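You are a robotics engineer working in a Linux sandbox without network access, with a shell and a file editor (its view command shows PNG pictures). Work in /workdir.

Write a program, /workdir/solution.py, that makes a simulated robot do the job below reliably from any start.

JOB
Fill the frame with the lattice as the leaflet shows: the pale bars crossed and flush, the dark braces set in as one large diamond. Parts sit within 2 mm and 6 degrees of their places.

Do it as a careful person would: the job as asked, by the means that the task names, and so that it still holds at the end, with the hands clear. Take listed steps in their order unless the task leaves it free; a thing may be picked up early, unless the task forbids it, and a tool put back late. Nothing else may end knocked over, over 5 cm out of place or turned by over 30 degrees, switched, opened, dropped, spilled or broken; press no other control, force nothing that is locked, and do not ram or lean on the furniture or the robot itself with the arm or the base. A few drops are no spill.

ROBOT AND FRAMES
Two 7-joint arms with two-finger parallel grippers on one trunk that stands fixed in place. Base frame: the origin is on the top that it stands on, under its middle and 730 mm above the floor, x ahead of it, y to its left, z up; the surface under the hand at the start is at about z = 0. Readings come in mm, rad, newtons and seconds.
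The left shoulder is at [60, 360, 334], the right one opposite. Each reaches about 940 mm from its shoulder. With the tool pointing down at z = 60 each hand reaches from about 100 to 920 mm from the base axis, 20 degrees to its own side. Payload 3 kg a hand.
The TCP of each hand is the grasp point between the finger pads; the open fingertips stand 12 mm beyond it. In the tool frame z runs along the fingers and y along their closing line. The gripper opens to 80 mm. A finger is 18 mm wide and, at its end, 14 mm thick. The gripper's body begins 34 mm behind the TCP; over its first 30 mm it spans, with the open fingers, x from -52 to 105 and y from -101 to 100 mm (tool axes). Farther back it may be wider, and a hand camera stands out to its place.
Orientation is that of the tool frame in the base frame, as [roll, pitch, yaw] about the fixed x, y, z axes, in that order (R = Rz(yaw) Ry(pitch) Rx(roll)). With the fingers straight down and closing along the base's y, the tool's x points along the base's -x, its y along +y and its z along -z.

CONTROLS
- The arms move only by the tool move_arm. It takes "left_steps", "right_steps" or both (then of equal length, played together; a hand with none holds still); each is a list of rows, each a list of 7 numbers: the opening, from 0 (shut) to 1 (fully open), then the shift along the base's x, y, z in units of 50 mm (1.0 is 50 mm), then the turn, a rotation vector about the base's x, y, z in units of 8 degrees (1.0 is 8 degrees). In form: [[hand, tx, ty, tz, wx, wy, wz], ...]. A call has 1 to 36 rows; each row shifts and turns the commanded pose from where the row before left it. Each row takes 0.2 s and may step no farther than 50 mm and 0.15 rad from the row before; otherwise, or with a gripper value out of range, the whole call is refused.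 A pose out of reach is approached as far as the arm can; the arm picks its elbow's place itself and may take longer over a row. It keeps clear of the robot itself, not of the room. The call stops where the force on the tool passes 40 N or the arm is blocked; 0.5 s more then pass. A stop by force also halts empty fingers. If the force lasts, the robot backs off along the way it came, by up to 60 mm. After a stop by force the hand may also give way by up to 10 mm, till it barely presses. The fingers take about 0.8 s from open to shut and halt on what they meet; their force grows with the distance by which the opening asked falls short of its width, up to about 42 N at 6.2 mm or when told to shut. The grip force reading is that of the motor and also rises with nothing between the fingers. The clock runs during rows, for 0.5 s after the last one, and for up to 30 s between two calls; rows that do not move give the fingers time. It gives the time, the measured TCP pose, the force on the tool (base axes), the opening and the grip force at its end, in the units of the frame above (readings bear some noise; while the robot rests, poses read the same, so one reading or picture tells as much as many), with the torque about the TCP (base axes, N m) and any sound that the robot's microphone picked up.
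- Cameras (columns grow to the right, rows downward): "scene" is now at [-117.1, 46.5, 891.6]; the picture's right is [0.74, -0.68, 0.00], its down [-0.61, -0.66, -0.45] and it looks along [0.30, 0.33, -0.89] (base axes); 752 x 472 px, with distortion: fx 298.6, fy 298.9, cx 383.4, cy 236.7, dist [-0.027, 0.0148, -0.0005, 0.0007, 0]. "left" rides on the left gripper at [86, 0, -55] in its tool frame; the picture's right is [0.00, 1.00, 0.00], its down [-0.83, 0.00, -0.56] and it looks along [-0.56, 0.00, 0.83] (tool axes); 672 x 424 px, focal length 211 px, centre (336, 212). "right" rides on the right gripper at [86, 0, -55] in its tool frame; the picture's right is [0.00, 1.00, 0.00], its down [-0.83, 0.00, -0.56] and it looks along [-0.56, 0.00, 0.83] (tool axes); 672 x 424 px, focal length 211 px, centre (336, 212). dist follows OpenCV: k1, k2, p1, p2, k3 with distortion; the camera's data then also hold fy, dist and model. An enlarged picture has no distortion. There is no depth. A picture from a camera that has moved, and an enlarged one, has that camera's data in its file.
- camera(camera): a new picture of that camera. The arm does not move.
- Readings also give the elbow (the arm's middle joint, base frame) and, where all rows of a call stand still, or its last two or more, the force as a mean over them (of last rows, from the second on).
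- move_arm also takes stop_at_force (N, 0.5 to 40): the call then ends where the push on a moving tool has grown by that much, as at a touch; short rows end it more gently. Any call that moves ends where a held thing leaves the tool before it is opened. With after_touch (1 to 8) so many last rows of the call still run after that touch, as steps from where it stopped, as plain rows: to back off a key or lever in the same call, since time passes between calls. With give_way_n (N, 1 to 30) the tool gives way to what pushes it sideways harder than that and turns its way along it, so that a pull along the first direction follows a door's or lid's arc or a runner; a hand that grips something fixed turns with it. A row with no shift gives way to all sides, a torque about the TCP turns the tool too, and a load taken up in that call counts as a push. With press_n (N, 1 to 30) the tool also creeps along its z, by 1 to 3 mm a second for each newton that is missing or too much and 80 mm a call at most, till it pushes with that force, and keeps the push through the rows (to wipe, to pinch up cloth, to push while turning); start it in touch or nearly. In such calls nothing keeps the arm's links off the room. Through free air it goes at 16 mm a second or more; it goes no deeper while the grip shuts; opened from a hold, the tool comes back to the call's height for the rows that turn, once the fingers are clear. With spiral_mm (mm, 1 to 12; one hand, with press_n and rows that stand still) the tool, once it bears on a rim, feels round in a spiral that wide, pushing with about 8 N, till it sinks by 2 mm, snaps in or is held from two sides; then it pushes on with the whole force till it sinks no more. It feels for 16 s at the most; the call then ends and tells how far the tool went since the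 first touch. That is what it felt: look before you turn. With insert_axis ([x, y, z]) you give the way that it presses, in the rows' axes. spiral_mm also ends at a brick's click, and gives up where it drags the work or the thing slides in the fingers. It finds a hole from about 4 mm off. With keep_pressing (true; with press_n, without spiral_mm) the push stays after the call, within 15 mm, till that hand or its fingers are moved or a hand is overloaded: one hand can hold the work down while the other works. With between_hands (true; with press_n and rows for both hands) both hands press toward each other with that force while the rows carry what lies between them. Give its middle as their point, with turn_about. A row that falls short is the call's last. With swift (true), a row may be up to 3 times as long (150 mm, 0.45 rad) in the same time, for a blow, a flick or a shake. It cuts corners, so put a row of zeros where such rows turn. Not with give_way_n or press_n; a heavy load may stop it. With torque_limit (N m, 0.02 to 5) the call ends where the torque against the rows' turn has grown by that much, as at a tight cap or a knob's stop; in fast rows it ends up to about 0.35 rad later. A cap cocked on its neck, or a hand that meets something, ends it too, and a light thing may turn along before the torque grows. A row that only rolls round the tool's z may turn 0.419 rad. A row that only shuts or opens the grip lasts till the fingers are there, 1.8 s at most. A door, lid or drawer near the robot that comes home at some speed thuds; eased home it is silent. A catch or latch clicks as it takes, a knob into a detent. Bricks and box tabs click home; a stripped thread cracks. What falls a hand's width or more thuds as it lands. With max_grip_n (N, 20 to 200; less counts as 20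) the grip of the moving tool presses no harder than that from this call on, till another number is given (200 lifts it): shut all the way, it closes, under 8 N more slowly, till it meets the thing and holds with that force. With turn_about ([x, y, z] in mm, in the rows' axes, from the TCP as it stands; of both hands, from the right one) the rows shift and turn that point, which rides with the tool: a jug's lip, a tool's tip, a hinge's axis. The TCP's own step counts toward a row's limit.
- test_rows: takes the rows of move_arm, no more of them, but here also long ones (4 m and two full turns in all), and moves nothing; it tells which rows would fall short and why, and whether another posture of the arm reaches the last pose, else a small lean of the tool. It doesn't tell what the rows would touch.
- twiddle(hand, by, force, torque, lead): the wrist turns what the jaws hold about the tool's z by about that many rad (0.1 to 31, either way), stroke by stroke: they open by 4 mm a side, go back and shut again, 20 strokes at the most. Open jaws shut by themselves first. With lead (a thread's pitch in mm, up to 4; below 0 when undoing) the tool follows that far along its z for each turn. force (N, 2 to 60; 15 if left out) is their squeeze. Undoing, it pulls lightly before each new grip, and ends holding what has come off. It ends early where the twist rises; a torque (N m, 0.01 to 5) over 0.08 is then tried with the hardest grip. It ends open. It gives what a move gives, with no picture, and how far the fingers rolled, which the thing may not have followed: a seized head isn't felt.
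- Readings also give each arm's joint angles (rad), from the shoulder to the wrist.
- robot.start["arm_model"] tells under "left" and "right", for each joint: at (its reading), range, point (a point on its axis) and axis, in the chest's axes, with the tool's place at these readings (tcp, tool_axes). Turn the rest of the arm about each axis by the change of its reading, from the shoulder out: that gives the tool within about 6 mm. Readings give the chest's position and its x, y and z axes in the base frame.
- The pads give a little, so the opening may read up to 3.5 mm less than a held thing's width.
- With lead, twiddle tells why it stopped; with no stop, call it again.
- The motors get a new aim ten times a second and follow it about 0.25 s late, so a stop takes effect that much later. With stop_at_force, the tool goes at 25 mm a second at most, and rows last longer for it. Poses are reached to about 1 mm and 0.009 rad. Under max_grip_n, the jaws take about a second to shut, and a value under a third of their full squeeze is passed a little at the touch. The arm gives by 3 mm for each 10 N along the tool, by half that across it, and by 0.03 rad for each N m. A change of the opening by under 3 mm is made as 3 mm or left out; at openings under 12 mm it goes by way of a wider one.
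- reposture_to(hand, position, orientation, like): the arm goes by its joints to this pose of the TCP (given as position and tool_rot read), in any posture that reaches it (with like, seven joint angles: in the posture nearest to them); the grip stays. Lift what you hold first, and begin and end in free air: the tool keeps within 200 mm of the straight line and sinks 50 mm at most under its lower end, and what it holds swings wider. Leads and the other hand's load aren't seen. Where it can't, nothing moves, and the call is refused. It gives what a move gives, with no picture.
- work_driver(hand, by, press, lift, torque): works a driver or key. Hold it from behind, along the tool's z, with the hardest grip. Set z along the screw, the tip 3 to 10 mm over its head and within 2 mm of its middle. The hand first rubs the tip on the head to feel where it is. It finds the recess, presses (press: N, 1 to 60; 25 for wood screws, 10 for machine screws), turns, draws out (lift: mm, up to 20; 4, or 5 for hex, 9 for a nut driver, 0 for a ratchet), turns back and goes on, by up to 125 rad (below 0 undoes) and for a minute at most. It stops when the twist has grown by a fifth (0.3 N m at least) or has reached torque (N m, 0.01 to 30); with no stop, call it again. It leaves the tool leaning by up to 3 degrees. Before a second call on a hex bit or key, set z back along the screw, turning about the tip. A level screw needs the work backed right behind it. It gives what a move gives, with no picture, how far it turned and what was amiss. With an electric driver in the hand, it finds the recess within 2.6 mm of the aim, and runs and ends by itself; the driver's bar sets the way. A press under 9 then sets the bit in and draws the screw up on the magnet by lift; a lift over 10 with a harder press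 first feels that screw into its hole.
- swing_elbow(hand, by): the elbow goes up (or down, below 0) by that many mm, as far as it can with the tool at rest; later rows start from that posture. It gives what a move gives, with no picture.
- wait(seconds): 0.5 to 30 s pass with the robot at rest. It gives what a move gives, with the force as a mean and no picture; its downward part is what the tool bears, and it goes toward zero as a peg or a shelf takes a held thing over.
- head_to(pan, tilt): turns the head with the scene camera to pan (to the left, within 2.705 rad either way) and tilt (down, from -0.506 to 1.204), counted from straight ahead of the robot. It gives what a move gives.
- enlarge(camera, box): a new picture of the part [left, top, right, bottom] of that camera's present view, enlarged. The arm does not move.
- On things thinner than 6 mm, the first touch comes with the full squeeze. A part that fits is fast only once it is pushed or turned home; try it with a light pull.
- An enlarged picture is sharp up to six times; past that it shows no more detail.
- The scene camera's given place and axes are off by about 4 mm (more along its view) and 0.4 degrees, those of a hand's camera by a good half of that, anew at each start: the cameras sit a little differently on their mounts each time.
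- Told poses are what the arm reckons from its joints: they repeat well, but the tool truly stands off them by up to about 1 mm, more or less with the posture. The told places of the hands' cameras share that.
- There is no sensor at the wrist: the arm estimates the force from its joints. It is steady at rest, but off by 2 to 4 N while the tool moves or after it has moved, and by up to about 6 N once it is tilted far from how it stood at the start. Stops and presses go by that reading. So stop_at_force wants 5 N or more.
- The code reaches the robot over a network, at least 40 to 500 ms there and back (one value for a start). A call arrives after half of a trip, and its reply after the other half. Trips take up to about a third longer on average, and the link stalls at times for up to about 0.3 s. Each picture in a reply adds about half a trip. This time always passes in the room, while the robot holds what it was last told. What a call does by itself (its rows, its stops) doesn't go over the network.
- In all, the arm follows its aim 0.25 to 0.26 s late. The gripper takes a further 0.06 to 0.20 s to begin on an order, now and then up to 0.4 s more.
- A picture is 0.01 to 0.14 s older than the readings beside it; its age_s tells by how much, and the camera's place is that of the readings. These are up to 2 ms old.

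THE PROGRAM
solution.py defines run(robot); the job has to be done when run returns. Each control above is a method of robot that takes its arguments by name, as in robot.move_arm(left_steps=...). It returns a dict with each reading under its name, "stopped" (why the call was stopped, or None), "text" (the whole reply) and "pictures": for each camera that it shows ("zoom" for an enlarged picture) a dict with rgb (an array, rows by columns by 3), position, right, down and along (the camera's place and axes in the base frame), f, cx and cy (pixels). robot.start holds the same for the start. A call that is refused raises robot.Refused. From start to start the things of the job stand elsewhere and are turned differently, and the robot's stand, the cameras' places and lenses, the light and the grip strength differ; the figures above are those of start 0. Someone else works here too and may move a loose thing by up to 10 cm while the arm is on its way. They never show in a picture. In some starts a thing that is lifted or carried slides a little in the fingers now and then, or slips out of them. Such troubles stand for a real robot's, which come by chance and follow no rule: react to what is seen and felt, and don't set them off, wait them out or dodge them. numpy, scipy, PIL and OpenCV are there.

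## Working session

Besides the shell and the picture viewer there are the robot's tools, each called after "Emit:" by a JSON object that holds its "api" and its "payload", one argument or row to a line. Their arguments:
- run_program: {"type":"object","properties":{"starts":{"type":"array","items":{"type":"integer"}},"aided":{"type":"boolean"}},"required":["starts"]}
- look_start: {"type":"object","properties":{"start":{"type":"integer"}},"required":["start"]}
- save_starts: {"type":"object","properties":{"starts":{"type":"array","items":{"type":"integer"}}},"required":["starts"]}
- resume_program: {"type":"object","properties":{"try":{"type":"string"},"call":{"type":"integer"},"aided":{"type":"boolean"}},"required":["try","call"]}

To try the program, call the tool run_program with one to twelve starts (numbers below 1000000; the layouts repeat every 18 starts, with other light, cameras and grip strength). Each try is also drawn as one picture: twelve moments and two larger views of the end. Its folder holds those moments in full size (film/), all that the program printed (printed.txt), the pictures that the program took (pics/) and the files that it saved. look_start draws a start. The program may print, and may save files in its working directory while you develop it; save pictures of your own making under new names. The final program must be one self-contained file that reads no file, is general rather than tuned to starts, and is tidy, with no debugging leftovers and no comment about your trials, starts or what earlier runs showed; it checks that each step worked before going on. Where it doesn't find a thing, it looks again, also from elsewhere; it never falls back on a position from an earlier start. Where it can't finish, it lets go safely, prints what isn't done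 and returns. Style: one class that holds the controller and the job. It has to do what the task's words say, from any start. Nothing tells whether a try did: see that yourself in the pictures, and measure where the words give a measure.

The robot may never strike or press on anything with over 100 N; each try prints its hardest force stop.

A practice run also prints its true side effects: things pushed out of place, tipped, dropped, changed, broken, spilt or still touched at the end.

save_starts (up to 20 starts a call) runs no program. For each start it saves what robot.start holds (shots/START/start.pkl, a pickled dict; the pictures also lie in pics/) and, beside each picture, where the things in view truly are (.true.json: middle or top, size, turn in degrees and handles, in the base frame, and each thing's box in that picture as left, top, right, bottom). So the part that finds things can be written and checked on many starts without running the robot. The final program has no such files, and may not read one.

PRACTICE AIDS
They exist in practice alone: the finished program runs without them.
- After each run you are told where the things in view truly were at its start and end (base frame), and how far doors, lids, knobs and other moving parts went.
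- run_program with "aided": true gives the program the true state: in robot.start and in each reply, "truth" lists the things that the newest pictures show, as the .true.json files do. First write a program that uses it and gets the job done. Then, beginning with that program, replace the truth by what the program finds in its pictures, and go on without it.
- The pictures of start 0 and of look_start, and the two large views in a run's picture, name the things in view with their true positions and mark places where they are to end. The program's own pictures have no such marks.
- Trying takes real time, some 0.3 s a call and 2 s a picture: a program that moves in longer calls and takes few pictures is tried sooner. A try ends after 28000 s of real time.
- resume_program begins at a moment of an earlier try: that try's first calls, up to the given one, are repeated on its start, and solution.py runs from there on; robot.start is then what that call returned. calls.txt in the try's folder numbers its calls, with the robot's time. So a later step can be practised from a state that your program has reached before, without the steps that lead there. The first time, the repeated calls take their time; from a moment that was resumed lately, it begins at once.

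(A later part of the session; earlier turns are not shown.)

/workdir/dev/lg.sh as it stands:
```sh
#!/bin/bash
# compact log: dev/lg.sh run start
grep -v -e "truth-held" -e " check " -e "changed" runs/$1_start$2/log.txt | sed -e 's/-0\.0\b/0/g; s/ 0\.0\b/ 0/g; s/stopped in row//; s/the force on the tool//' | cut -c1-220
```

```bash
cd /workdir; ls; wc -l src/*; cat /tmp/mix0.txt | grep -E "NOPLAN|NOSPOT|LEFT|Error" | head -20; wc -l /tmp/mix0.txt; dev/lg.sh 027 35 | awk '$1>=1050'
```

```text
__pycache__
dev
main.py
pics
runs
shots
solution.py
src
start0
  133 src/00_head.py
   70 src/10_kin.py
  126 src/20_motion.py
   54 src/30_view.py
  101 src/40_fit.py
  253 src/45_parts.py
   86 src/50_map.py
   87 src/55_survey.py
  228 src/60_plan.py
  288 src/70_skills.py
   95 src/80_job.py
    3 src/99_tail.py
 1524 total
    J,abc=mixed(k); t0=time.time(); f=J.frame[:2,3].round(); r=J.sim(); print(k,*abc,f,'%.0fs'%(time.time()-t0),'LEFT' if not all(p.done for p in J.places) else '',r,flush=True)
ValueError: The truth value of an array with more than one element is ambiguous. Use a.any() or a.all()
6 /tmp/mix0.txt
Looking again: the left hand does not hold its bar.
Looking again: the left hand does not hold its bar.
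Looking again: the left hand does not hold its bar.
Looking again: the right hand does not hold its bar.
1057 #85 level -1.79 (-1.50 1.50 0.60)
1058 #86 measure [-0.3 1.5 0 0 0 -0.1] [0.9 0 0 0 0 0] 0.77 0.83
1062 #86 insert 0.10 [0.1 0.1 -0.1 -0.3 0.1 0.1] (-0.40 -0.80 2.50)
1079 #86 press -0.20 0.12 left 3.32 [362.4 275.5] [362.3 246.9]
1079 #86 plan (right brace [188.3 29.8 14.3 0.9 -18.7 4.4] 56 2.24)
1090 #87 look brace [1.3 0.1 0 0 0 0.6] 0.97
1103 #87 level -1.70 (0.10 -1.00 1.80)
1105 #88 measure [-1.2 0.9 0 0.1 0 0.5] [0.2 0 0 0 0 0] 0.85 1.00
1109 #88 insert 0.27 [0.5 -0.5 -0.3 -0.3 -0.1 0.2] (-0.80 0.10 1.40)
1124 #88 press -0.70 5.30 right 3.87 [321.0 280.5] [320.9 251.9]
1124 #88 plan (right brace [181.5 232.4 8.9 18.0 98.4 107.1] 556 47.91)
1127 #89 look brace [-2.2 0 -1.0 0 -0.1 0] 0.97
1154 #89 hand_over right left
1171 #89 set_down left [418.4 99.5 19.0]
1171 #89 plan (right brace [418.4 99.5 19.0 -173.9 46.6 0] 56 2.66)
1182 #90 look brace [2.5 0.1 0 0 0 -0.5] 0.92
1194 #90 level 2.80 (-1.20 -0.40 1.80)
1195 #91 measure [-1.1 -2.0 2.1 -0.5 0.2 0.9] [-1.4 -0.3 0 -0.1 0 -0.1] 0.83 0.99
1200 #91 insert -0.29 [-0.2 0.5 0.3 -0.2 0 0] (-3.40 -0.20 2.20)
1216 #91 press -0.40 3.40 right 4.40 [274.9 326.9] [246.3 327.0]
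Done.
```

```bash
cd /workdir; cat src/00_head* src/10_kin* src/20_motion* src/30_view*
```

```text
"""Fill the lattice frame: three bars, three bars across them, then the diamond of eight braces.

Lengths are in mm and angles in degrees; a pose is a 4 x 4 matrix in the base frame.
A part's own axes are x along it, y through its thickness and z up when it stands on its edge.
"""
import contextlib
import itertools
import math
from types import SimpleNamespace

import cv2
import numpy as np
from scipy import ndimage
from scipy.spatial import ConvexHull
from scipy.spatial.transform import Rotation

HANDS = ("left", "right")

# The kit.
LENGTH = {"bar": 191.0, "brace": 57.0}
THICK, TALL, CHAMFER = 5.0, 16.0, 0.8
PITCH = 46.25
INNER, OUTER = 90.0, 106.0
BOARD_Z, RAIL_Z, FLOOR_Z, TOP_Z = 11.0, 16.0, 14.0, 30.0
# The board and what is fixed on it, as seen from the frame's middle: x from, x to, y from, y to, top.
BOARD = (-143, 167, -390, 390, BOARD_Z)
FITTINGS = [(-107, 131, 191, 209, RAIL_Z), (-107, 131, 331, 349, RAIL_Z), (-95, 112, -214, -190, RAIL_Z),
            (-95, 112, -322, -298, RAIL_Z), (-119, 119, -69, 69, RAIL_Z), (-69, 69, -119, 119, RAIL_Z),
            (-140, -119, -69, 69, BOARD_Z)]
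BENCH_HALF = 545.0  # farther to the side than this, the bench belongs to other kits
WALL, WALL_Z = 350.0, 900.0  # the window wall, as seen from the frame's middle
LEAFLET_SLOPE, LEAFLET_Z = 2.05, 270.0
FOOT, FOOT_ROOM, FOOT_Z = 78, 104, 300.0  # an arm's foot: its radius, and how near the robot lets a hand come
MAP_CORNER, MAP_SIZE = np.array([-100.0, -1100.0]), (1100, 2200)

# The hand.
FULL_GAP, TIP, PAD_HALF = 80.0, 12.0, 9.0
DOWN = np.diag([-1.0, 1.0, -1.0, 1.0])
CAMERA = np.array([[0.0, -0.8275, -0.5616, 86.0], [1.0, 0.0, 0.0, 0.0],
                   [0.0, -0.5616, 0.8275, -55.0], [0.0, 0.0, 0.0, 1.0]])
SAFE_Z, EASY_RADIUS, HOVER = 380.0, 430.0, 45.0
AHEAD, WIDE = [176, 0, 496, 262], [116, 0, 556, 278]  # parts of a hand camera's picture that the fingers leave free

FLUSH = 1.3  # by how much a part may feel higher or lower than the rim
PATIENCE = 24  # how many rounds in a row may bring no further part in

# What each further handling of a part costs in planning.
RELAY, HAND_OVER = 20.0, 25.0


def shift(x=0.0, y=0.0, z=0.0):
    pose = np.eye(4)
    pose[:3, 3] = x, y, z
    return pose


def screw(six):
    """The pose with this shift and rotation vector."""
    pose = shift(*six[:3])
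    pose[:3, :3] = cv2.Rodrigues(np.radians(np.array(six[3:], float)))[0]
    return pose


def unscrew(pose):
    return np.r_[pose[:3, 3], Rotation.from_matrix(pose[:3, :3]).as_rotvec(degrees=True)]


def turn(x=0.0, y=0.0, z=0.0):
    return screw((0, 0, 0, x, y, z))


def carry(pose, points):
    """Points taken along by one pose or by each of several."""
    return points @ np.swapaxes(pose[..., :3, :3], -1, -2) + pose[..., None, :3, 3]


def grid(*axes):
    return np.array(list(itertools.product(*axes)), float)


def wrap(angle, period=360.0):
    return (angle + period / 2) % period - period / 2


def heading(vector):
    return math.degrees(math.atan2(vector[1], vector[0]))


inverse = np.linalg.inv
length = np.linalg.norm


class Surprise(Exception):
    """A step did not work out, so the bench has to be looked over anew."""


class LatticeJob:
    """The controller of both arms, and the job."""

    def __init__(self, robot):
        self.robot = robot
        self.state = dict(robot.start)
        self.arms = {hand: self.arm_model(hand) for hand in HANDS}
        self.aim = {hand: self.tool(hand) for hand in HANDS}
        self.readings = {hand: 1 for hand in HANDS}
        self.gap = {hand: FULL_GAP for hand in HANDS}
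        self.mount = {hand: np.eye(4) for hand in HANDS}
        self.held = {hand: None for hand in HANDS}
        self.parked = {hand: False for hand in HANDS}
        self.tint = {}
        self.finger_points, self.body_points = self.hand_shape()
        self.grips = {(kind, flat): self.grip_table(kind, flat) for kind in LENGTH for flat in (False, True)}
        self.refused = []
        self.frame = self.overview = None
        self.places = self.leaflet()
        self.parts = []
        self.surveys, self.doubts = 0, []
        self.leaflet_foot, self.foreign = np.array([BOARD[1] + 6]), None
        self.ground = self.solid = self.tight = self.wide = np.zeros(MAP_SIZE[::-1], np.float32)

    @staticmethod
    def leaflet():
        """The parts' places in the frame, numbered by the leaflet's steps."""
        def place(step, kind, x, y, yaw, flip=0):
            pose = shift(x * PITCH, y * PITCH, FLOOR_Z + TALL / 2) @ turn(z=yaw) @ turn(x=flip)
            return SimpleNamespace(step=step, kind=kind, pose=pose, done=False, doubted=False, tries=0, pressed=0)

        places = [place(2, "bar", k, 0, 90) for k in (0, 1, -1)] + [place(3, "bar", 0, k, 0, 180) for k in (0, 1, -1)]
        for step, side in ((4, 1), (5, -1)):
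            places += [place(step, "brace", x, y * side, -math.copysign(45, x * side))
                       for x, y in ((1.5, 0.5), (0.5, 1.5), (-0.5, 1.5), (-1.5, 0.5))]
        return places

    # ---------------------------------------------------------------- kinematics

    def arm_model(self, hand):
        model = self.robot.start["arm_model"][hand]
        chest = np.array(self.state["chest position"], float)
        axes = np.array(model["axis"], float)
        axes /= length(axes, axis=1, keepdims=True)
        tool = shift(*(chest + model["tcp"]))
        tool[:3, :3] = Rotation.from_matrix(np.array(model["tool_axes"]).T).as_matrix()
        low, high = np.array(model["range"], float).T
        low[3] = max(low[3], 0.62)  # the elbow stays bent
        arm = SimpleNamespace(at=np.array(model["at"], float), low=low, high=high, axes=axes, tool=tool,
                              points=chest + np.array(model["point"], float),
                              cross=np.array([np.cross(np.eye(3), axis) for axis in axes]))
        arm.base = arm.points[0, :2]
        arm.ready = np.array([0.0, 0.3, 0.0, 2.1, 0.0, 0.74, (low[6] + high[6]) / 2])
        arm.rest = np.array([0.0, -0.8, 0.0, 1.6, 0.0, 1.4, arm.ready[6]])
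        arm.mid_twist = heading(-self.forward(arm, arm.ready[None])[0][0, :3, 0])
        return arm

    @staticmethod
    def forward(arm, joints):
        """Tool poses, with the joints' points and axes, for rows of joint angles."""
        chain = np.tile(np.eye(4), (len(joints), 1, 1))
        points, axes = np.empty((2, len(joints), 7, 3))
        for i, cross in enumerate(arm.cross):
            points[:, i] = chain[:, :3, :3] @ arm.points[i] + chain[:, :3, 3]
            axes[:, i] = chain[:, :3, :3] @ arm.axes[i]
            angle = (joints[:, i] - arm.at[i])[:, None, None]
            chain[:, :3, :3] = chain[:, :3, :3] @ (np.eye(3) + np.sin(angle) * cross + (1 - np.cos(angle)) * (cross @ cross))
            chain[:, :3, 3] = points[:, i] - chain[:, :3, :3] @ arm.points[i]
        return chain @ arm.tool, points, axes

    def posture(self, hand, poses):
        """Elbow-up joint angles for tool poses, and their strain: infinite where a pose is out of reach."""
        arm, poses = self.arms[hand], np.reshape(poses, (-1, 4, 4))
        polar = self.to_polar(hand, poses)
        joints = np.tile(arm.ready, (len(poses), 1))
        joints[:, 0] = np.radians(polar[:, 0]) * np.sign(arm.axes[0, 2])
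        joints[:, 6] -= np.radians(polar[:, 3]) * np.sign(arm.axes[6] @ arm.tool[:3, 2])
        ease = np.array([1.0, 1.0, 0.05, 1.0, 1.0, 1.0, 1.0])
        for _ in range(16):
            joints = np.clip(joints, arm.low + 0.06, arm.high - 0.06)
            tool, points, axes = self.forward(arm, joints)
            spin = Rotation.from_matrix(poses[:, :3, :3] @ tool[:, :3, :3].transpose(0, 2, 1)).as_rotvec()
            error = np.c_[(poses[:, :3, 3] - tool[:, :3, 3]) / 300, spin]
            slope = np.concatenate([np.cross(axes, tool[:, None, :3, 3] - points) / 300, axes], axis=2)
            eased = slope * ease[:, None]
            step = (eased @ np.linalg.solve(slope.transpose(0, 2, 1) @ eased + 2e-3 * np.eye(6), error[..., None]))[..., 0]
            joints = joints + step * np.minimum(1.0, 0.5 / (np.abs(step).max(axis=1, keepdims=True) + 1e-9))
        margin = np.minimum(joints - arm.low, arm.high - joints)
        strain = np.exp(-margin / 0.15).sum(axis=1) + 0.2 * joints[:, 2] ** 2 + 0.1 * joints[:, 4] ** 2
        return joints, np.where((length(error, axis=1) < 1e-3) & (np.abs(joints[:, 2]) < 0.7), strain, np.inf)

    def to_polar(self, hand, poses):
        """Poses as bearing, radius and height about the arm's base, twist from the wrist's middle, and lean."""
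        arm = self.arms[hand]
        x, y = (poses[:, :2, 3] - arm.base).T
        bearing = np.degrees(np.arctan2(y, x))
        qx, qy, qz, qw = Rotation.from_matrix((poses @ DOWN)[:, :3, :3]).as_quat().T
        yaw = 2 * np.arctan2(qz, qw)
        lean = Rotation.from_rotvec(np.outer(-yaw, [0, 0, 1])) * Rotation.from_quat(np.c_[qx, qy, qz, qw])
        twist = wrap(np.degrees(yaw) - bearing - arm.mid_twist)
        return np.c_[bearing, np.hypot(x, y), poses[:, 2, 3], twist, lean.as_rotvec(degrees=True)[:, :2]]

    def from_polar(self, hand, bearing, radius, height, twist, lean_x=0.0, lean_y=0.0):
        arm = self.arms[hand]
        return (shift(*arm.base, height) @ turn(z=bearing) @ shift(radius) @ turn(z=twist + arm.mid_twist)
                @ turn(lean_x, lean_y) @ DOWN)

    # -------------------------------------------------------------------- motion

    def tool(self, hand):
        pose = shift(*self.state[hand + "_position"])
        pose[:3, :3] = Rotation.from_euler("xyz", self.state[hand + "_tool_rot"]).as_matrix()
        return pose

    def rows(self, hand, poses, step=math.inf, swing=math.inf):
        """Rows that lead from the commanded pose through these poses, none longer than step and swing."""
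        rows, last = [], self.aim[hand]
        for pose in poses:
            way, spin = pose[:3, 3] - last[:3, 3], unscrew(pose @ inverse(last))[3:]
            count = max(1, math.ceil(max(length(way) / step, length(spin) / swing)))
            rows += [[self.gap[hand] / FULL_GAP, *(way / count / 50).tolist(), *(spin / count / 8).tolist()]] * count
            last = pose
        return rows

    def move(self, hand, poses, step=48.0, **options):
        """Go through the poses; False where the arm was stopped or fell short.

        After a stop the commanded pose is known only roughly, so it is averaged from the readings that follow.
        """
        rows = self.rows(hand, poses, step, 8.4)
        self.parked[hand] = False
        for first in range(0, len(rows), 36):
            self.state.update(self.robot.move_arm(**{hand + "_steps": rows[first:first + 36]}, **options))
            if self.state["stopped"]:
                break
        miss = unscrew(inverse(poses[-1]) @ self.tool(hand))
        arrived = not self.state["stopped"] and length(miss[:3]) < 8 and length(miss[3:]) < 4
        pressing = length(self.state[hand + "_force"]) > 6
        if self.state["stopped"] or not (arrived or pressing):
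            self.aim[hand], self.readings[hand] = self.tool(hand), 0
        elif not pressing and not options:
            self.readings[hand] += 1
            self.aim[hand] = poses[-1] @ screw(miss / self.readings[hand])
        else:
            self.aim[hand] = poses[-1]
        self.check_hold(hand)
        return arrived

    def check_hold(self, hand):
        held = self.held[hand]
        if held and not -3.6 < self.state[hand + "_finger_gap"] - held.width < 2.5:
            self.held[hand] = None
            self.doubts.append(self.aim[hand][:2, 3])
            self.note("lost", self.state[hand + "_finger_gap"], held.width, self.tool(hand)[:3, 3])
            raise Surprise(f"the {hand} hand does not hold its {held.kind}")

    def objection(self, hand, way, then):
        """What the arm has against going through these poses from its present posture; empty if nothing."""
        picked = [way[i] for i in np.unique(np.linspace(0, len(way) - 1, 30).round().astype(int))] + list(then)
        try:
            text = self.robot.test_rows(**{hand + "_steps": self.rows(hand, picked)})["text"]
        except self.robot.Refused as refusal:
            return str(refusal)
        return text if "fall short" in text else ""

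    def set_gap(self, hand, gap, force=200):
        self.gap[hand] = gap
        self.state.update(self.robot.move_arm(**{hand + "_steps": [[gap / FULL_GAP] + [0.0] * 6] * 2}, max_grip_n=force))

    def reposture(self, hand, joints):
        """Go by the joints into this posture, high above the bench."""
        pose = self.forward(self.arms[hand], joints[None])[0][0]
        try:
            self.state.update(self.robot.reposture_to(
                hand=hand, position=pose[:3, 3].tolist(), like=joints.tolist(),
                orientation=Rotation.from_matrix(pose[:3, :3]).as_euler("xyz").tolist()))
        except self.robot.Refused:
            return False
        arrived = length(self.tool(hand)[:3, 3] - pose[:3, 3]) < 8
        self.aim[hand], self.readings[hand] = (pose, 1) if arrived else (self.tool(hand), 0)
        self.parked[hand] = False
        self.check_hold(hand)
        return arrived

    def easy_pose(self, hand, pose, bearing=None):
        """The upright pose in the direction of this one, at an easy radius and at the height where nothing stands."""
        polar = self.to_polar(hand, pose[None])[0]
        return self.from_polar(hand, bearing or polar[0], EASY_RADIUS, SAFE_Z, np.clip(polar[3], -140, 140))

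    def rise(self, hand):
        if self.aim[hand][2, 3] < SAFE_Z + 200:
            self.move(hand, self.route(hand, self.aim[hand], self.easy_pose(hand, self.aim[hand])))

    def park(self, hand):
        """Raise the arm tall over its own base, where it leaves the other one the most room."""
        if not self.parked[hand]:
            self.rise(hand)
            self.parked[hand] = self.reposture(hand, self.arms[hand].rest)

    def route(self, hand, start, goal):
        """Poses from start to goal round the arm's base, kept off the wall and lifted over whatever stands between."""
        first, last = self.to_polar(hand, np.array([start, goal]))
        change = last - first
        way = length([math.radians(change[0]) * max(first[1], last[1]), change[1], change[2]])
        count = max(2, math.ceil(max(way / 44, length([change[0] + change[3], *change[4:]]) / 7.8)))
        poses = np.array([self.from_polar(hand, *(first + change * k / count)) for k in range(count + 1)])
        poses[:, 0, 3] = np.minimum(poses[:, 0, 3], max(start[0, 3], goal[0, 3], EASY_RADIUS))
        poses[:, 2, 3] += ndimage.maximum_filter1d(self.lift_needed(hand, poses), 3, mode="nearest")
        return [*poses, goal]

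    def travel(self, hand, goal, then=(), alone=True):
        """Take the hand to a pose in free air, from which it can go on through the poses then.

        The other arm is parked first, unless both are at work. What the arm can't do is kept out of later plans.
        """
        if alone:
            self.park(HANDS[hand == "left"])
        way, objection = [], "parked"
        if not self.parked[hand]:
            way = self.route(hand, self.aim[hand], goal)
            objection = self.objection(hand, way, then)
        if objection and "no clear posture" not in objection:
            self.rise(hand)
            easy = self.easy_pose(hand, goal, None if alone else math.copysign(20, self.arms[hand].base[1]))
            self.reposture(hand, self.posture(hand, easy)[0][0])
            way = self.route(hand, self.aim[hand], goal)
            objection = self.objection(hand, way, then)
        if objection or not self.move(hand, way):
            self.refused.append((hand, [goal, *then][-1]))
            if not objection:
                raise Surprise(f"the {hand} arm was held up on its way")
        return not objection

    # ------------------------------------------------------------------ pictures

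    def photo(self, hand, box=None):
        """A picture of the hand's camera, or an enlarged one of this box."""
        reply = self.robot.camera(camera=hand) if box is None else self.robot.enlarge(camera=hand, box=box)
        return self.as_view(hand, reply["pictures"][hand if box is None else "zoom"], self.tool(hand))

    @staticmethod
    def as_view(hand, picture, tool):
        told = shift(*picture["position"])
        told[:3, :3] = Rotation.from_matrix(np.c_[picture["right"], picture["down"], picture["along"]]).as_matrix()
        return SimpleNamespace(hand=hand, told=told, tool=tool, f=picture["f"], rgb=np.float32(picture["rgb"]) + 4,
                               centre=np.array([picture["cx"], picture["cy"]]) - 0.5, likeness={})

    def eye(self, view):
        return view.told @ self.mount[view.hand]

    def project(self, view, points):
        local = carry(inverse(self.eye(view)), points)
        return view.centre + view.f * local[..., :2] / np.maximum(local[..., 2:], 1.0)

    def sample(self, view, field, points):
        """A picture's values where it shows these points; nan beyond its edges."""
        at = np.float32(self.project(view, points))[None]
        return cv2.remap(field, at[..., 0], at[..., 1], cv2.INTER_LINEAR, borderValue=math.nan)[0]

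    def homography(self, view, corner, scale=1.0):
        """The mapping into the view from a plan on the plane of the pose corner: columns along its x, rows along its y."""
        lens = np.array([[view.f, 0, view.centre[0]], [0, view.f, view.centre[1]], [0, 0, 1]])
        return lens @ (inverse(self.eye(view)) @ corner)[:3, [0, 1, 3]] @ np.diag([scale, scale, 1])

    def plan_view(self, view, image, corner, size, scale=1.0):
        mapping = self.homography(view, corner, scale)
        return cv2.warpPerspective(image, mapping, size, flags=cv2.INTER_LINEAR | cv2.WARP_INVERSE_MAP)

    @staticmethod
    def greenness(rgb):
        red, green, blue = cv2.split(cv2.GaussianBlur(rgb, (0, 0), 1.0))
        return np.minimum(2 * green - red - blue, 4 * (green - blue) + 0.3 * green) / (red + green + blue)

    def spot_frame(self, view):
        """The frame's rough pose, from its green floor; None where the view shows no such square."""
        corner, scale = shift(0, -900, FLOOR_Z + 4), 2.0
        green = self.plan_view(view, self.greenness(view.rgb), corner, (450, 900), scale) > 0.06
        green = cv2.morphologyEx(np.uint8(green), cv2.MORPH_OPEN, np.ones((3, 3), np.uint8))
        green = cv2.morphologyEx(green, cv2.MORPH_CLOSE, np.ones((15, 15), np.uint8))
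        squares = []
        for outline in cv2.findContours(green, cv2.RETR_EXTERNAL, cv2.CHAIN_APPROX_SIMPLE)[0]:
            middle, sides, angle = cv2.minAreaRect(outline)
            misfit = np.abs(np.array(sides) * scale - 2 * INNER + 6).max()
            if misfit < 22 and cv2.contourArea(outline) > 0.85 * sides[0] * sides[1]:
                squares.append((misfit, shift(middle[0] * scale, middle[1] * scale - 900) @ turn(z=wrap(angle, 90))))
        return min(squares, key=lambda square: square[0])[1] if squares else None
```

```bash
cd /workdir; cat src/40_fit* src/45_parts*
```

```text
    # ------------------------------------------------------------- model fitting

    def trace(self, view, field, pose, points, along, inside, reach):
        """Find a model's edges in a picture: where field rises towards their inner side, within reach pixels.

        Gives the model points that met an edge, the edges' normals and places, and their steepness.
        """
        at, ahead, within = (self.project(view, carry(pose, p)) for p in (points, points + along, points + inside))
        normal = (ahead - at)[:, ::-1] * [1, -1]
        normal *= (np.sign(np.sum(normal * (within - at), axis=1)) / (length(normal, axis=1) + 1e-9))[:, None]
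        steps = np.arange(-reach - 2, reach + 2.1, 0.5)
        probes = np.float32(at[:, None] + steps[:, None] * normal[:, None])
        profile = ndimage.map_coordinates(field, probes.transpose(2, 0, 1)[::-1], order=1, cval=math.nan)
        slope = ndimage.gaussian_filter1d(profile, 1.6, axis=1, order=1, mode="nearest") * 2
        seen = np.isfinite(slope).all(axis=1)
        slope = np.nan_to_num(slope)
        best = 4 + np.argmax((slope * (1 - 0.5 * (steps / (reach + 2)) ** 2))[:, 4:-4], axis=1)
        before, peak, after = (slope[np.arange(len(at)), best + k] for k in (-1, 0, 1))
        offset = steps[best] + np.clip(0.25 * (after - before) / np.maximum(2 * peak - before - after, 1e-6), -0.5, 0.5)
        place = np.sum(normal * at, axis=1) + offset
        return SimpleNamespace(view=view, points=points[seen], normal=normal[seen], place=place[seen], steep=peak[seen])

    @staticmethod
    def settle(state, spread, traces, in_camera, slack):
        """Adjust state, expected within spread of zero, till the model's edges lie on the traced ones.

        in_camera(state, view) is the model's pose in a camera. Also gives each edge point's miss in pixels.
        """
        def misses(trial):
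            local = [carry(in_camera(trial, t.view), t.points) for t in traces]
            return np.concatenate([np.sum((t.view.centre + t.view.f * p[:, :2] / p[:, 2:]) * t.normal, axis=1) - t.place
                                   for t, p in zip(traces, local)])

        trust = np.concatenate([t.trust for t in traces])
        miss = misses(state)
        slope = np.array([misses(state + nudge) - miss for nudge in np.eye(len(state)) * 0.01]).T * 100
        prior, step = np.diag(np.array(spread, float) ** -2), np.zeros(len(state))
        for width in slack * np.array([2.0, 1.0, 0.5, 0.3, 0.3]):
            weight = trust / (1 + ((miss + slope @ step) / width) ** 2) ** 2
            step = -np.linalg.solve(slope.T * weight @ slope + prior, slope.T @ (weight * miss) + prior @ state)
        return state + step, miss + slope @ step

    def floor_edges(self, view, frame):
        """Points on the outlines of the green floor that the view sees in each empty cell."""
        eye = (inverse(frame) @ self.eye(view))[:3, 3]
        points, along, inside = [], [], []
        for low, high in self.open_cells():
            thrown = [eye[:2] + (corner - eye[:2]) * (eye[2] - FLOOR_Z) / (eye[2] - TOP_Z + 0.4) for corner in (low, high)]
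            seen = np.maximum(low, thrown[0]), np.minimum(high, thrown[1])
            if (seen[1] - seen[0]).min() < 8:
                continue
            for axis, side in itertools.product((0, 1), (0, 1)):
                edge = np.zeros((max(2, int((seen[1] - seen[0])[1 - axis] / 3)), 3))
                edge[:, 1 - axis] = np.linspace(seen[0][1 - axis] + 3, seen[1][1 - axis] - 3, len(edge))
                edge[:, axis], edge[:, 2] = seen[side][axis], FLOOR_Z
                if seen[side][axis] == thrown[side][axis]:
                    edge = eye + (edge - eye) * (eye[2] - TOP_Z + 0.4) / (eye[2] - FLOOR_Z)
                points.append(edge)
                along.append(np.tile(np.eye(3)[1 - axis], (len(edge), 1)))
                inside.append(np.tile(np.eye(3)[axis] * (1 - 2 * side), (len(edge), 1)))
        return [np.concatenate(rows or [np.zeros((0, 3))]) for rows in (points, along, inside)]

    def open_cells(self):
        """The lower and upper corners of the cells between the bars that are in, without those that have a brace."""
        walls = [[-INNER - THICK / 2, INNER + THICK / 2] for _ in range(2)]
        for place in self.places:
            if place.done and place.kind == "bar":
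                across = int(abs(place.pose[0, 0]) > 0.5)
                walls[across].append(place.pose[across, 3])
        braces = [place.pose[:2, 3] for place in self.places if place.done and place.kind == "brace"]
        for xs, ys in itertools.product(*(itertools.pairwise(sorted(wall)) for wall in walls)):
            low, high = np.array([xs[0], ys[0]]) + THICK / 2, np.array([xs[1], ys[1]]) - THICK / 2
            if not any((low < brace).all() and (brace < high).all() for brace in braces):
                yield low, high

    def trace_floor(self, view, frame, reach):
        found = self.trace(view, -self.likeness(view, "held"), frame, *self.floor_edges(view, frame), reach)
        found.trust = np.clip(found.steep / 0.05 - 0.5, 0, 1)
        return found

    def fit_frame(self, view, frame, spread=(5, 5, 1.5, 0.3, 0.3, 2), reaches=(24, 12, 6, 3)):
        """The frame's pose as this view has it; None where its floor is not there."""
        state = np.zeros(6)
        for reach in reaches:
            found = self.trace_floor(view, frame @ screw(state), reach)
            if found.trust.sum() < 20:
                return None
            state, miss = self.settle(state, spread, [found], lambda s, v: inverse(self.eye(v)) @ frame @ screw(s), reach)
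        return frame @ screw(state) if np.sum(found.trust * (np.abs(miss) < 2.5)) > 0.35 * len(miss) else None

    def fit_mount(self, views):
        """Find how a hand's camera sits on its mount, from views of the frame with the wrist turned differently."""
        hand, frame, state = views[0].hand, self.frame, np.zeros(12)
        for reach in (20, 10, 5, 3):
            found = [self.trace_floor(view, frame @ screw(state[:6]), reach) for view in views]
            state, miss = self.settle(state, (8, 8, 0.05, 0.05, 0.05, 2, 2, 2, 5, 0.25, 0.25, 0.25), found,
                                      lambda s, v: inverse(v.told @ screw(s[6:])) @ frame @ screw(s[:6]), reach)
            self.mount[hand] = screw(state[6:])
        self.frame = frame @ shift(*state[:2]) @ turn(z=state[5])
        return np.mean(np.abs(miss) < 2.0) > 0.6

    # -------------------------------------------------------------- finding parts

    def region(self, view, pose, corners, margin=0):
        """The pixels that a convex body with these corners covers."""
        mask = np.zeros(view.rgb.shape[:2], np.uint8)
        points = carry(pose, corners)
        if carry(inverse(self.eye(view)), points)[:, 2].min() > 5:
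            hull = np.int32(cv2.convexHull(np.float32(self.project(view, points))).round())
            cv2.polylines(cv2.fillConvexPoly(mask, hull, 1), [hull], True, 1, 2 * margin + 1)
        return mask > 0

    def learn_tint(self, view):
        """Take the grey board, which is the bluest thing round the frame, as this camera's colour reference."""
        logs = np.log(cv2.GaussianBlur(view.rgb, (0, 0), 1.5))
        ring = [self.region(view, self.frame, grid((-130, 160), ys, [BOARD_Z])) for ys in ((-185, -130), (130, 170))]
        board = logs[ring[0] | ring[1]]
        blue = board[:, 2] - board[:, 0]
        self.tint[view.hand] = np.median(board[blue >= np.percentile(blue, 40)], axis=0)

    def colours(self, view, blur=0.8):
        """Redness, blueness and brightness of a picture, as logarithms relative to the board's."""
        red, green, blue = cv2.split(np.log(cv2.GaussianBlur(view.rgb, (0, 0), blur)) - self.tint[view.hand])
        return red - green, blue - green, green

    def likeness(self, view, kind):
        """How much each pixel looks like a brace, like the lit face of a bar, or like a held part over the green floor."""
        if kind == "held":
            return cv2.GaussianBlur(view.rgb[..., 0] - view.rgb[..., 1], (0, 0), 0.8) * (2.5 / view.rgb[..., 1].mean())
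        if kind not in view.likeness:
            red, blue, bright = self.colours(view)
            if kind == "brace":
                score = np.minimum(20 * (red + blue) + 8 * red - 3 * bright - 4.4, 25 * (red - 0.12))
            else:
                shade = np.minimum(cv2.resize(ndimage.median_filter(bright[::8, ::8], 17), bright.shape[::-1]) + 0.25, 0)
                score = np.minimum.reduce([20 * (bright - shade - 0.27), 80 * (0.175 - red), 60 * (red - 0.02)])
            view.likeness[kind] = 0.5 + 0.5 * np.tanh(score / 2)
        return view.likeness[kind]

    @staticmethod
    def corners(kind):
        """A part's corners: its upper and lower edges are chamfered, and a brace is pointed at both ends."""
        rings = []
        for top, cut in ((TALL / 2 - CHAMFER, 0), (TALL / 2, CHAMFER)):
            half, side = LENGTH[kind] / 2 - cut, THICK / 2 - cut
            if kind == "brace":
                rings.append(grid((0.4 * cut - half, half - 0.4 * cut), [0], (-top, top)))
                half = LENGTH[kind] / 2 - THICK / 2
            rings.append(grid((-half, half), (-side, side), (-top, top)))
        return np.concatenate(rings)

    def outline(self, view, kind, pose, whole):
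        """Points round a part as the view sees it, or round its upper face only, with their edges' directions."""
        corners = self.corners(kind)
        if not whole:
            up = 1 if self.lies_flat(pose) else 2
            corners = grid(*((-size, size) for size in corners.max(axis=0) - CHAMFER / 2))
            corners = corners[corners[:, up] * pose[2, up] > 0]
        hull = cv2.convexHull(np.float32(self.project(view, carry(pose, corners))), returnPoints=False)[:, 0]
        points, along = [], []
        for start, end in zip(corners[hull], corners[np.roll(hull, 1)]):
            size = length(end - start)
            count = int(np.clip(size / 0.8, 1, max(6, size / 2.5)))
            points += [start + (end - start) * (k + 1) / (count + 1) for k in range(count)]
            along += [(end - start) / size] * count
        points = np.array(points)
        return points, np.array(along), (corners.mean(axis=0) - points) * 0.1

    def in_sight(self, view, points):
        """Which points no step of the ground hides from a view."""
        rays = self.eye(view)[:3, 3] - points
        probes = points + rays / length(rays, axis=1, keepdims=True) * np.array([3.0, 6.0, 9.0, 13.0])[:, None, None]
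        return (self.heights(self.ground, probes) < probes[..., 2] + 0.5).all(axis=0)

    def fit_part(self, kind, pose, views, spread, reaches=(6, 3, 1.5, 1), fingers=None):
        """A part's pose refined in these views, and the share of its outline that they bear out.

        The reaches are in mm. Of a loose bar only the lit upper face stands out. A part that is held by a tool
        at the pose fingers is seen whole against the green floor, as far as it sticks out towards the camera.
        """
        state, share, held = np.zeros(6), 0.0, fingers is not None
        for reach in reaches:
            now, found = pose @ screw(state), []
            for view in views:
                scale = view.f / max(carry(inverse(self.eye(view)), now[None, :3, 3])[0, 2], 40.0)
                edges = self.outline(view, kind, now, whole=held or kind == "brace")
                points = carry(now, edges[0])
                keep = carry(inverse(fingers), points)[:, 0] > PAD_HALF + 3 if held else self.in_sight(view, points)
                if keep.sum() < 9:
                    continue
                seen = self.trace(view, self.likeness(view, "held" if held else kind), now,
                                  *(rows[keep] for rows in edges), max(2, round(reach * scale)))
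                seen.weight = np.where(np.abs(seen.points[:, 0]) > LENGTH[kind] / 2 - 2, 3.0, 1.0)
                seen.clear, seen.scale = np.clip(seen.steep / 0.06 - 0.5, 0, 1), np.full(len(seen.steep), scale)
                seen.trust = seen.clear * seen.weight * 25 / keep.sum()
                seen.clear *= 1.0 if held else keep.mean() ** 0.4
                found += [seen] * (len(seen.points) > 8)
            if not found:
                return pose, 0.0
            clear, scale, weight = (np.concatenate([vars(seen)[name] for seen in found]) for name in ("clear", "scale", "weight"))
            state, miss = self.settle(state, spread, found, lambda s, v: inverse(self.eye(v)) @ pose @ screw(s),
                                      max(3.0, reach * scale.mean()))
            share = np.average(clear * np.exp(-(miss / (0.8 + 0.8 * scale)) ** 2), weights=weight if kind == "bar" else None)
        return pose @ screw(state), share

    def fit_lengthwise(self, kind, pose, slides, *how, **options):
        """The best of the fits that begin so far along the part; a far one has to be clearly better."""
        fits = [self.fit_part(kind, pose @ shift(slide), *how, **options) for slide in slides]
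        return max(fits, key=lambda fit: fit[1] - 0.002 * length(fit[0][:3, 3] - pose[:3, 3]))

    @staticmethod
    def lies_flat(pose):
        return abs(pose[2, 1]) > abs(pose[2, 2])

    def resting(self, kind, line, flat):
        """The ways a part may rest along the pose line, on its edge or flat: leaning on what is there, or level."""
        foot = grid(np.linspace(-0.48, 0.48, 49) * LENGTH[kind], np.linspace(-7, 7, 7) if flat else (-0.1, 0.1), [0])
        line = shift(*line[:2, 3]) @ turn(z=heading(line[:2, 0]))
        foot[:, 2] = self.heights(self.solid, carry(line, foot if flat else foot * [1, 0, 0]))
        faces = ConvexHull(np.r_[foot, [[0, 0, -10]]]).equations
        faces = faces[faces[:, 2] > 0.1]
        *normal, offset = faces[np.argmin(-faces[:, 3] / faces[:, 2] - 0.01 * faces[:, 2])]
        lean = turn(y=heading([normal[2], normal[0]])) @ turn(x=-math.degrees(math.asin(normal[1])))
        bases = [shift(z=-offset / normal[2]) @ lean] if normal[2] > 0.8 else []
        if np.ptp(foot[:, 2]) > 0:
            bases.append(shift(z=foot[:, 2].min()))
        return [line @ base @ shift(z=(THICK if flat else TALL) / 2) @ turn(x=90 * flat) for base in bases]

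    def fit_resting(self, kind, guess, views, asides):
        """The resting pose near a guess that fits the views best, and its share, less a little for what is unlikely."""
        views = [view for view in views if self.region(view, guess, self.corners(kind)).any()]
        line = shift(*guess[:2, 3]) @ turn(z=heading(guess[:2, 0]))
        fits = []
        for flat, aside in itertools.product((False, True), asides):
            for start in self.resting(kind, line @ shift(y=aside), flat):
                leans = self.seat(start)[2, 2] < 0.9999
                height, roll, pitch = np.array([0.7, 2 if flat else 0.5, 100 / LENGTH[kind]]) * (1 if leans else 0.02)
                spread = (10, height, 6, roll, 8, pitch) if flat else (10, 6, height, roll, pitch, 8)
                pose, share = self.fit_part(kind, start, views, spread)
                on_rails = not flat and carry(start, self.corners(kind))[:, 2].max() > BOARD_Z + TALL + 3
                buried = self.sunk(self.ground, self.seat(pose), self.footprint(kind, flat) * [0.9, 0.1, 1]) > 7
                fits.append((pose, share - 0.03 * leans - 0.1 * on_rails - 0.1 * buried))
        return max(fits, key=lambda fit: fit[1], default=(guess, 0.0))

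    def notches_up(self, pose, views):
        """The bar's pose with z towards its notched edge."""
        flat = self.lies_flat(pose)
        up = pose if flat or pose[2, 2] > 0 else pose @ turn(x=180)
        along = (np.array([-PITCH, 0, PITCH])[:, None] + [-9, -7, -1.2, 0, 1.2, 7, 9]).ravel()

        def dip(view, y, z):
            bright = self.sample(view, self.colours(view)[2], carry(up, grid(along, [y], [z]))).reshape(3, 7)
            return bright[:, [0, 1, 5, 6]].mean(axis=1) - bright[:, 2:5].mean(axis=1)

        face = math.copysign(THICK / 2, up[2, 1])
        dips = np.concatenate([dip(view, face, 4.5) - dip(view, face, -4.5) if flat else dip(view, 0, TALL / 2) - 0.05
                               for view in views])
        dips = dips[np.isfinite(dips)]
        return pose if len(dips) == 0 else up if np.median(dips) > 0 else up @ turn(x=180)

    def telling(self, view, kind):
        """The pixels of a view that can tell of a loose part: not the leaflets, nor fittings or known parts like it."""
        tall = cv2.warpPerspective(self.foreign, self.homography(view, shift(*MAP_CORNER)), view.rgb.shape[1::-1])
        clear = cv2.dilate(tall, np.ones((7, 7), np.uint8)) == 0
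        if kind == "bar":
            rim = self.region(view, self.frame, grid((-OUTER, OUTER), (-OUTER, OUTER), [TOP_Z]))
            for x0, x1, y0, y1, top in FITTINGS:
                clear &= rim | ~self.region(view, self.frame, grid((x0, x1), (y0, y1), (BOARD_Z, top)), 2)
        else:
            for side in range(0, 360, 90):
                clear &= ~self.region(view, self.frame @ turn(z=side), grid([OUTER], (-OUTER, OUTER), (RAIL_Z, TOP_Z)))
        known = [self.frame @ place.pose for place in self.places if place.done and place.kind == kind]
        for pose in known + [part.pose for part in self.parts if part.kind == kind]:
            clear &= ~self.region(view, pose, self.corners(kind), 2)
        return clear

    def evidence(self, views, masks, kind, corner, size, scale):
        """A plan of the bench: how well all views agree on this kind's colour, at the height where they agree best."""
        images = [cv2.blur(np.float32(np.dstack([self.likeness(view, kind) * mask, mask])), (2, 2))
                  for view, mask in zip(views, masks)]
        best = np.zeros(size[::-1], np.float32)
        for height in (4, 9, 14, 20, 26, 34, 44):
            total = sum(self.plan_view(view, image, corner @ shift(z=height), size, scale)
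                        for view, image in zip(views, images))
            best = np.maximum(best, total[..., 0] / np.maximum(total[..., 1], 1.5))
        return 0.6 * best + 0.4 * cv2.GaussianBlur(best, (0, 0), 2.0)

    @staticmethod
    def best_stripe(plan, stripe):
        """The middle, direction and fullness of the fullest stripe of this length in a plan."""
        side = int(math.hypot(*plan.shape)) + 2
        best = (0.0, None, None)
        for angle in np.arange(0, 180, 170 / stripe):
            spin = cv2.getRotationMatrix2D((plan.shape[1] / 2, plan.shape[0] / 2), angle, 1)
            spin[:, 2] += (side - np.array(plan.shape[::-1])) / 2
            _, fullness, _, at = cv2.minMaxLoc(cv2.blur(cv2.warpAffine(plan, spin, (side, side)), (stripe, 1)))
            if fullness > best[0]:
                best = (fullness, cv2.invertAffineTransform(spin) @ [*at, 1], angle)
        return best

    def find_parts(self, views, kind, least):
        """Further loose parts of one kind, whose outline the views bear out to at least this share."""
        known = [part for part in self.parts if part.kind == kind]
        wanted = sum(place.kind == kind and not place.done for place in self.places) - len(known)
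        corner, size, scale = self.frame @ shift(-280, -540), (270, 540), 2.0
        masks = [self.telling(view, kind) for view in views]
        untried, found = np.ones(size[::-1], np.float32), []
        for _ in range(16 if wanted > 0 else 0):
            plan = self.evidence(views, masks, kind, corner, size, scale) * untried
            fullness, at, angle = self.best_stripe(plan, int(LENGTH[kind] / scale))
            if fullness < 0.3:
                break
            guess = corner @ shift(*at * scale, 15) @ turn(z=angle)
            pose, share = self.fit_resting(kind, guess, views, (0, -4, 4, -9, 9))
            if share < 0.85:
                again = self.fit_resting(kind, pose, views, (0, -1.5, 1.5, -4, 4))
                pose, share = max((pose, share), again, key=lambda fit: fit[1])
            if kind == "bar":
                pose, share = self.fit_lengthwise(kind, pose, np.arange(-27, 28, 9), views, (6, 0.3, 0.3, 0.1, 0.1, 0.1))
            self.note(kind, fullness, unscrew(guess), pose, share)
            new = not any(self.overlap(kind, pose, other.pose) for other in known + found)
            if new and share > least and share * fullness > 0.25:
                found.append(SimpleNamespace(kind=kind, score=share * fullness, tries=0,
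                                             pose=self.notches_up(pose, views) if kind == "bar" else pose))
                for view, mask in zip(views, masks):
                    mask &= ~self.region(view, pose, self.corners(kind), 2)
            else:
                ends = carry(inverse(corner) @ guess, grid((-LENGTH[kind] / 2, LENGTH[kind] / 2), [0], [0]))[:, :2]
                cv2.line(untried, *np.int32(np.rint(ends / scale)).tolist(), 0, 4)
        return sorted(found, key=lambda part: -part.score)[:wanted]

    @staticmethod
    def overlap(kind, pose, other):
        """Whether two poses are findings of one and the same part."""
        offset = inverse(pose) @ other
        return abs(offset[0, 3]) < LENGTH[kind] * 0.6 and length(offset[1:3, 3]) < 8 and abs(offset[0, 0]) > 0.95

    def find_leaflets(self, views):
        """For each line across the bench, how far beyond the frame's middle the bare table ends."""
        corner, size = self.frame @ shift(BOARD[1] + 6, -700), (130, 1400)
        votes = np.zeros(size[::-1] + (2,), np.float32)
        for view in views:
            red, blue, _ = self.colours(view, 1.0)
            other = np.hypot(red - 0.22, blue + 0.28) > 0.1
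            votes += self.plan_view(view, np.float32(np.dstack([other, np.ones_like(other)])), corner, size)
        taken = np.uint8(votes[..., 0] >= 0.5 * votes[..., 1])
        taken = cv2.morphologyEx(taken, cv2.MORPH_CLOSE, np.ones((5, 5), np.uint8))
        taken = cv2.morphologyEx(taken, cv2.MORPH_OPEN, np.ones((41, 25), np.uint8), borderValue=0)
        foot = np.where(taken.any(axis=1), taken.argmax(axis=1), size[0])
        self.leaflet_foot = BOARD[1] + 6 + ndimage.minimum_filter1d(ndimage.median_filter(foot, 61), 15)

    def note(self, *values):
        pass
```

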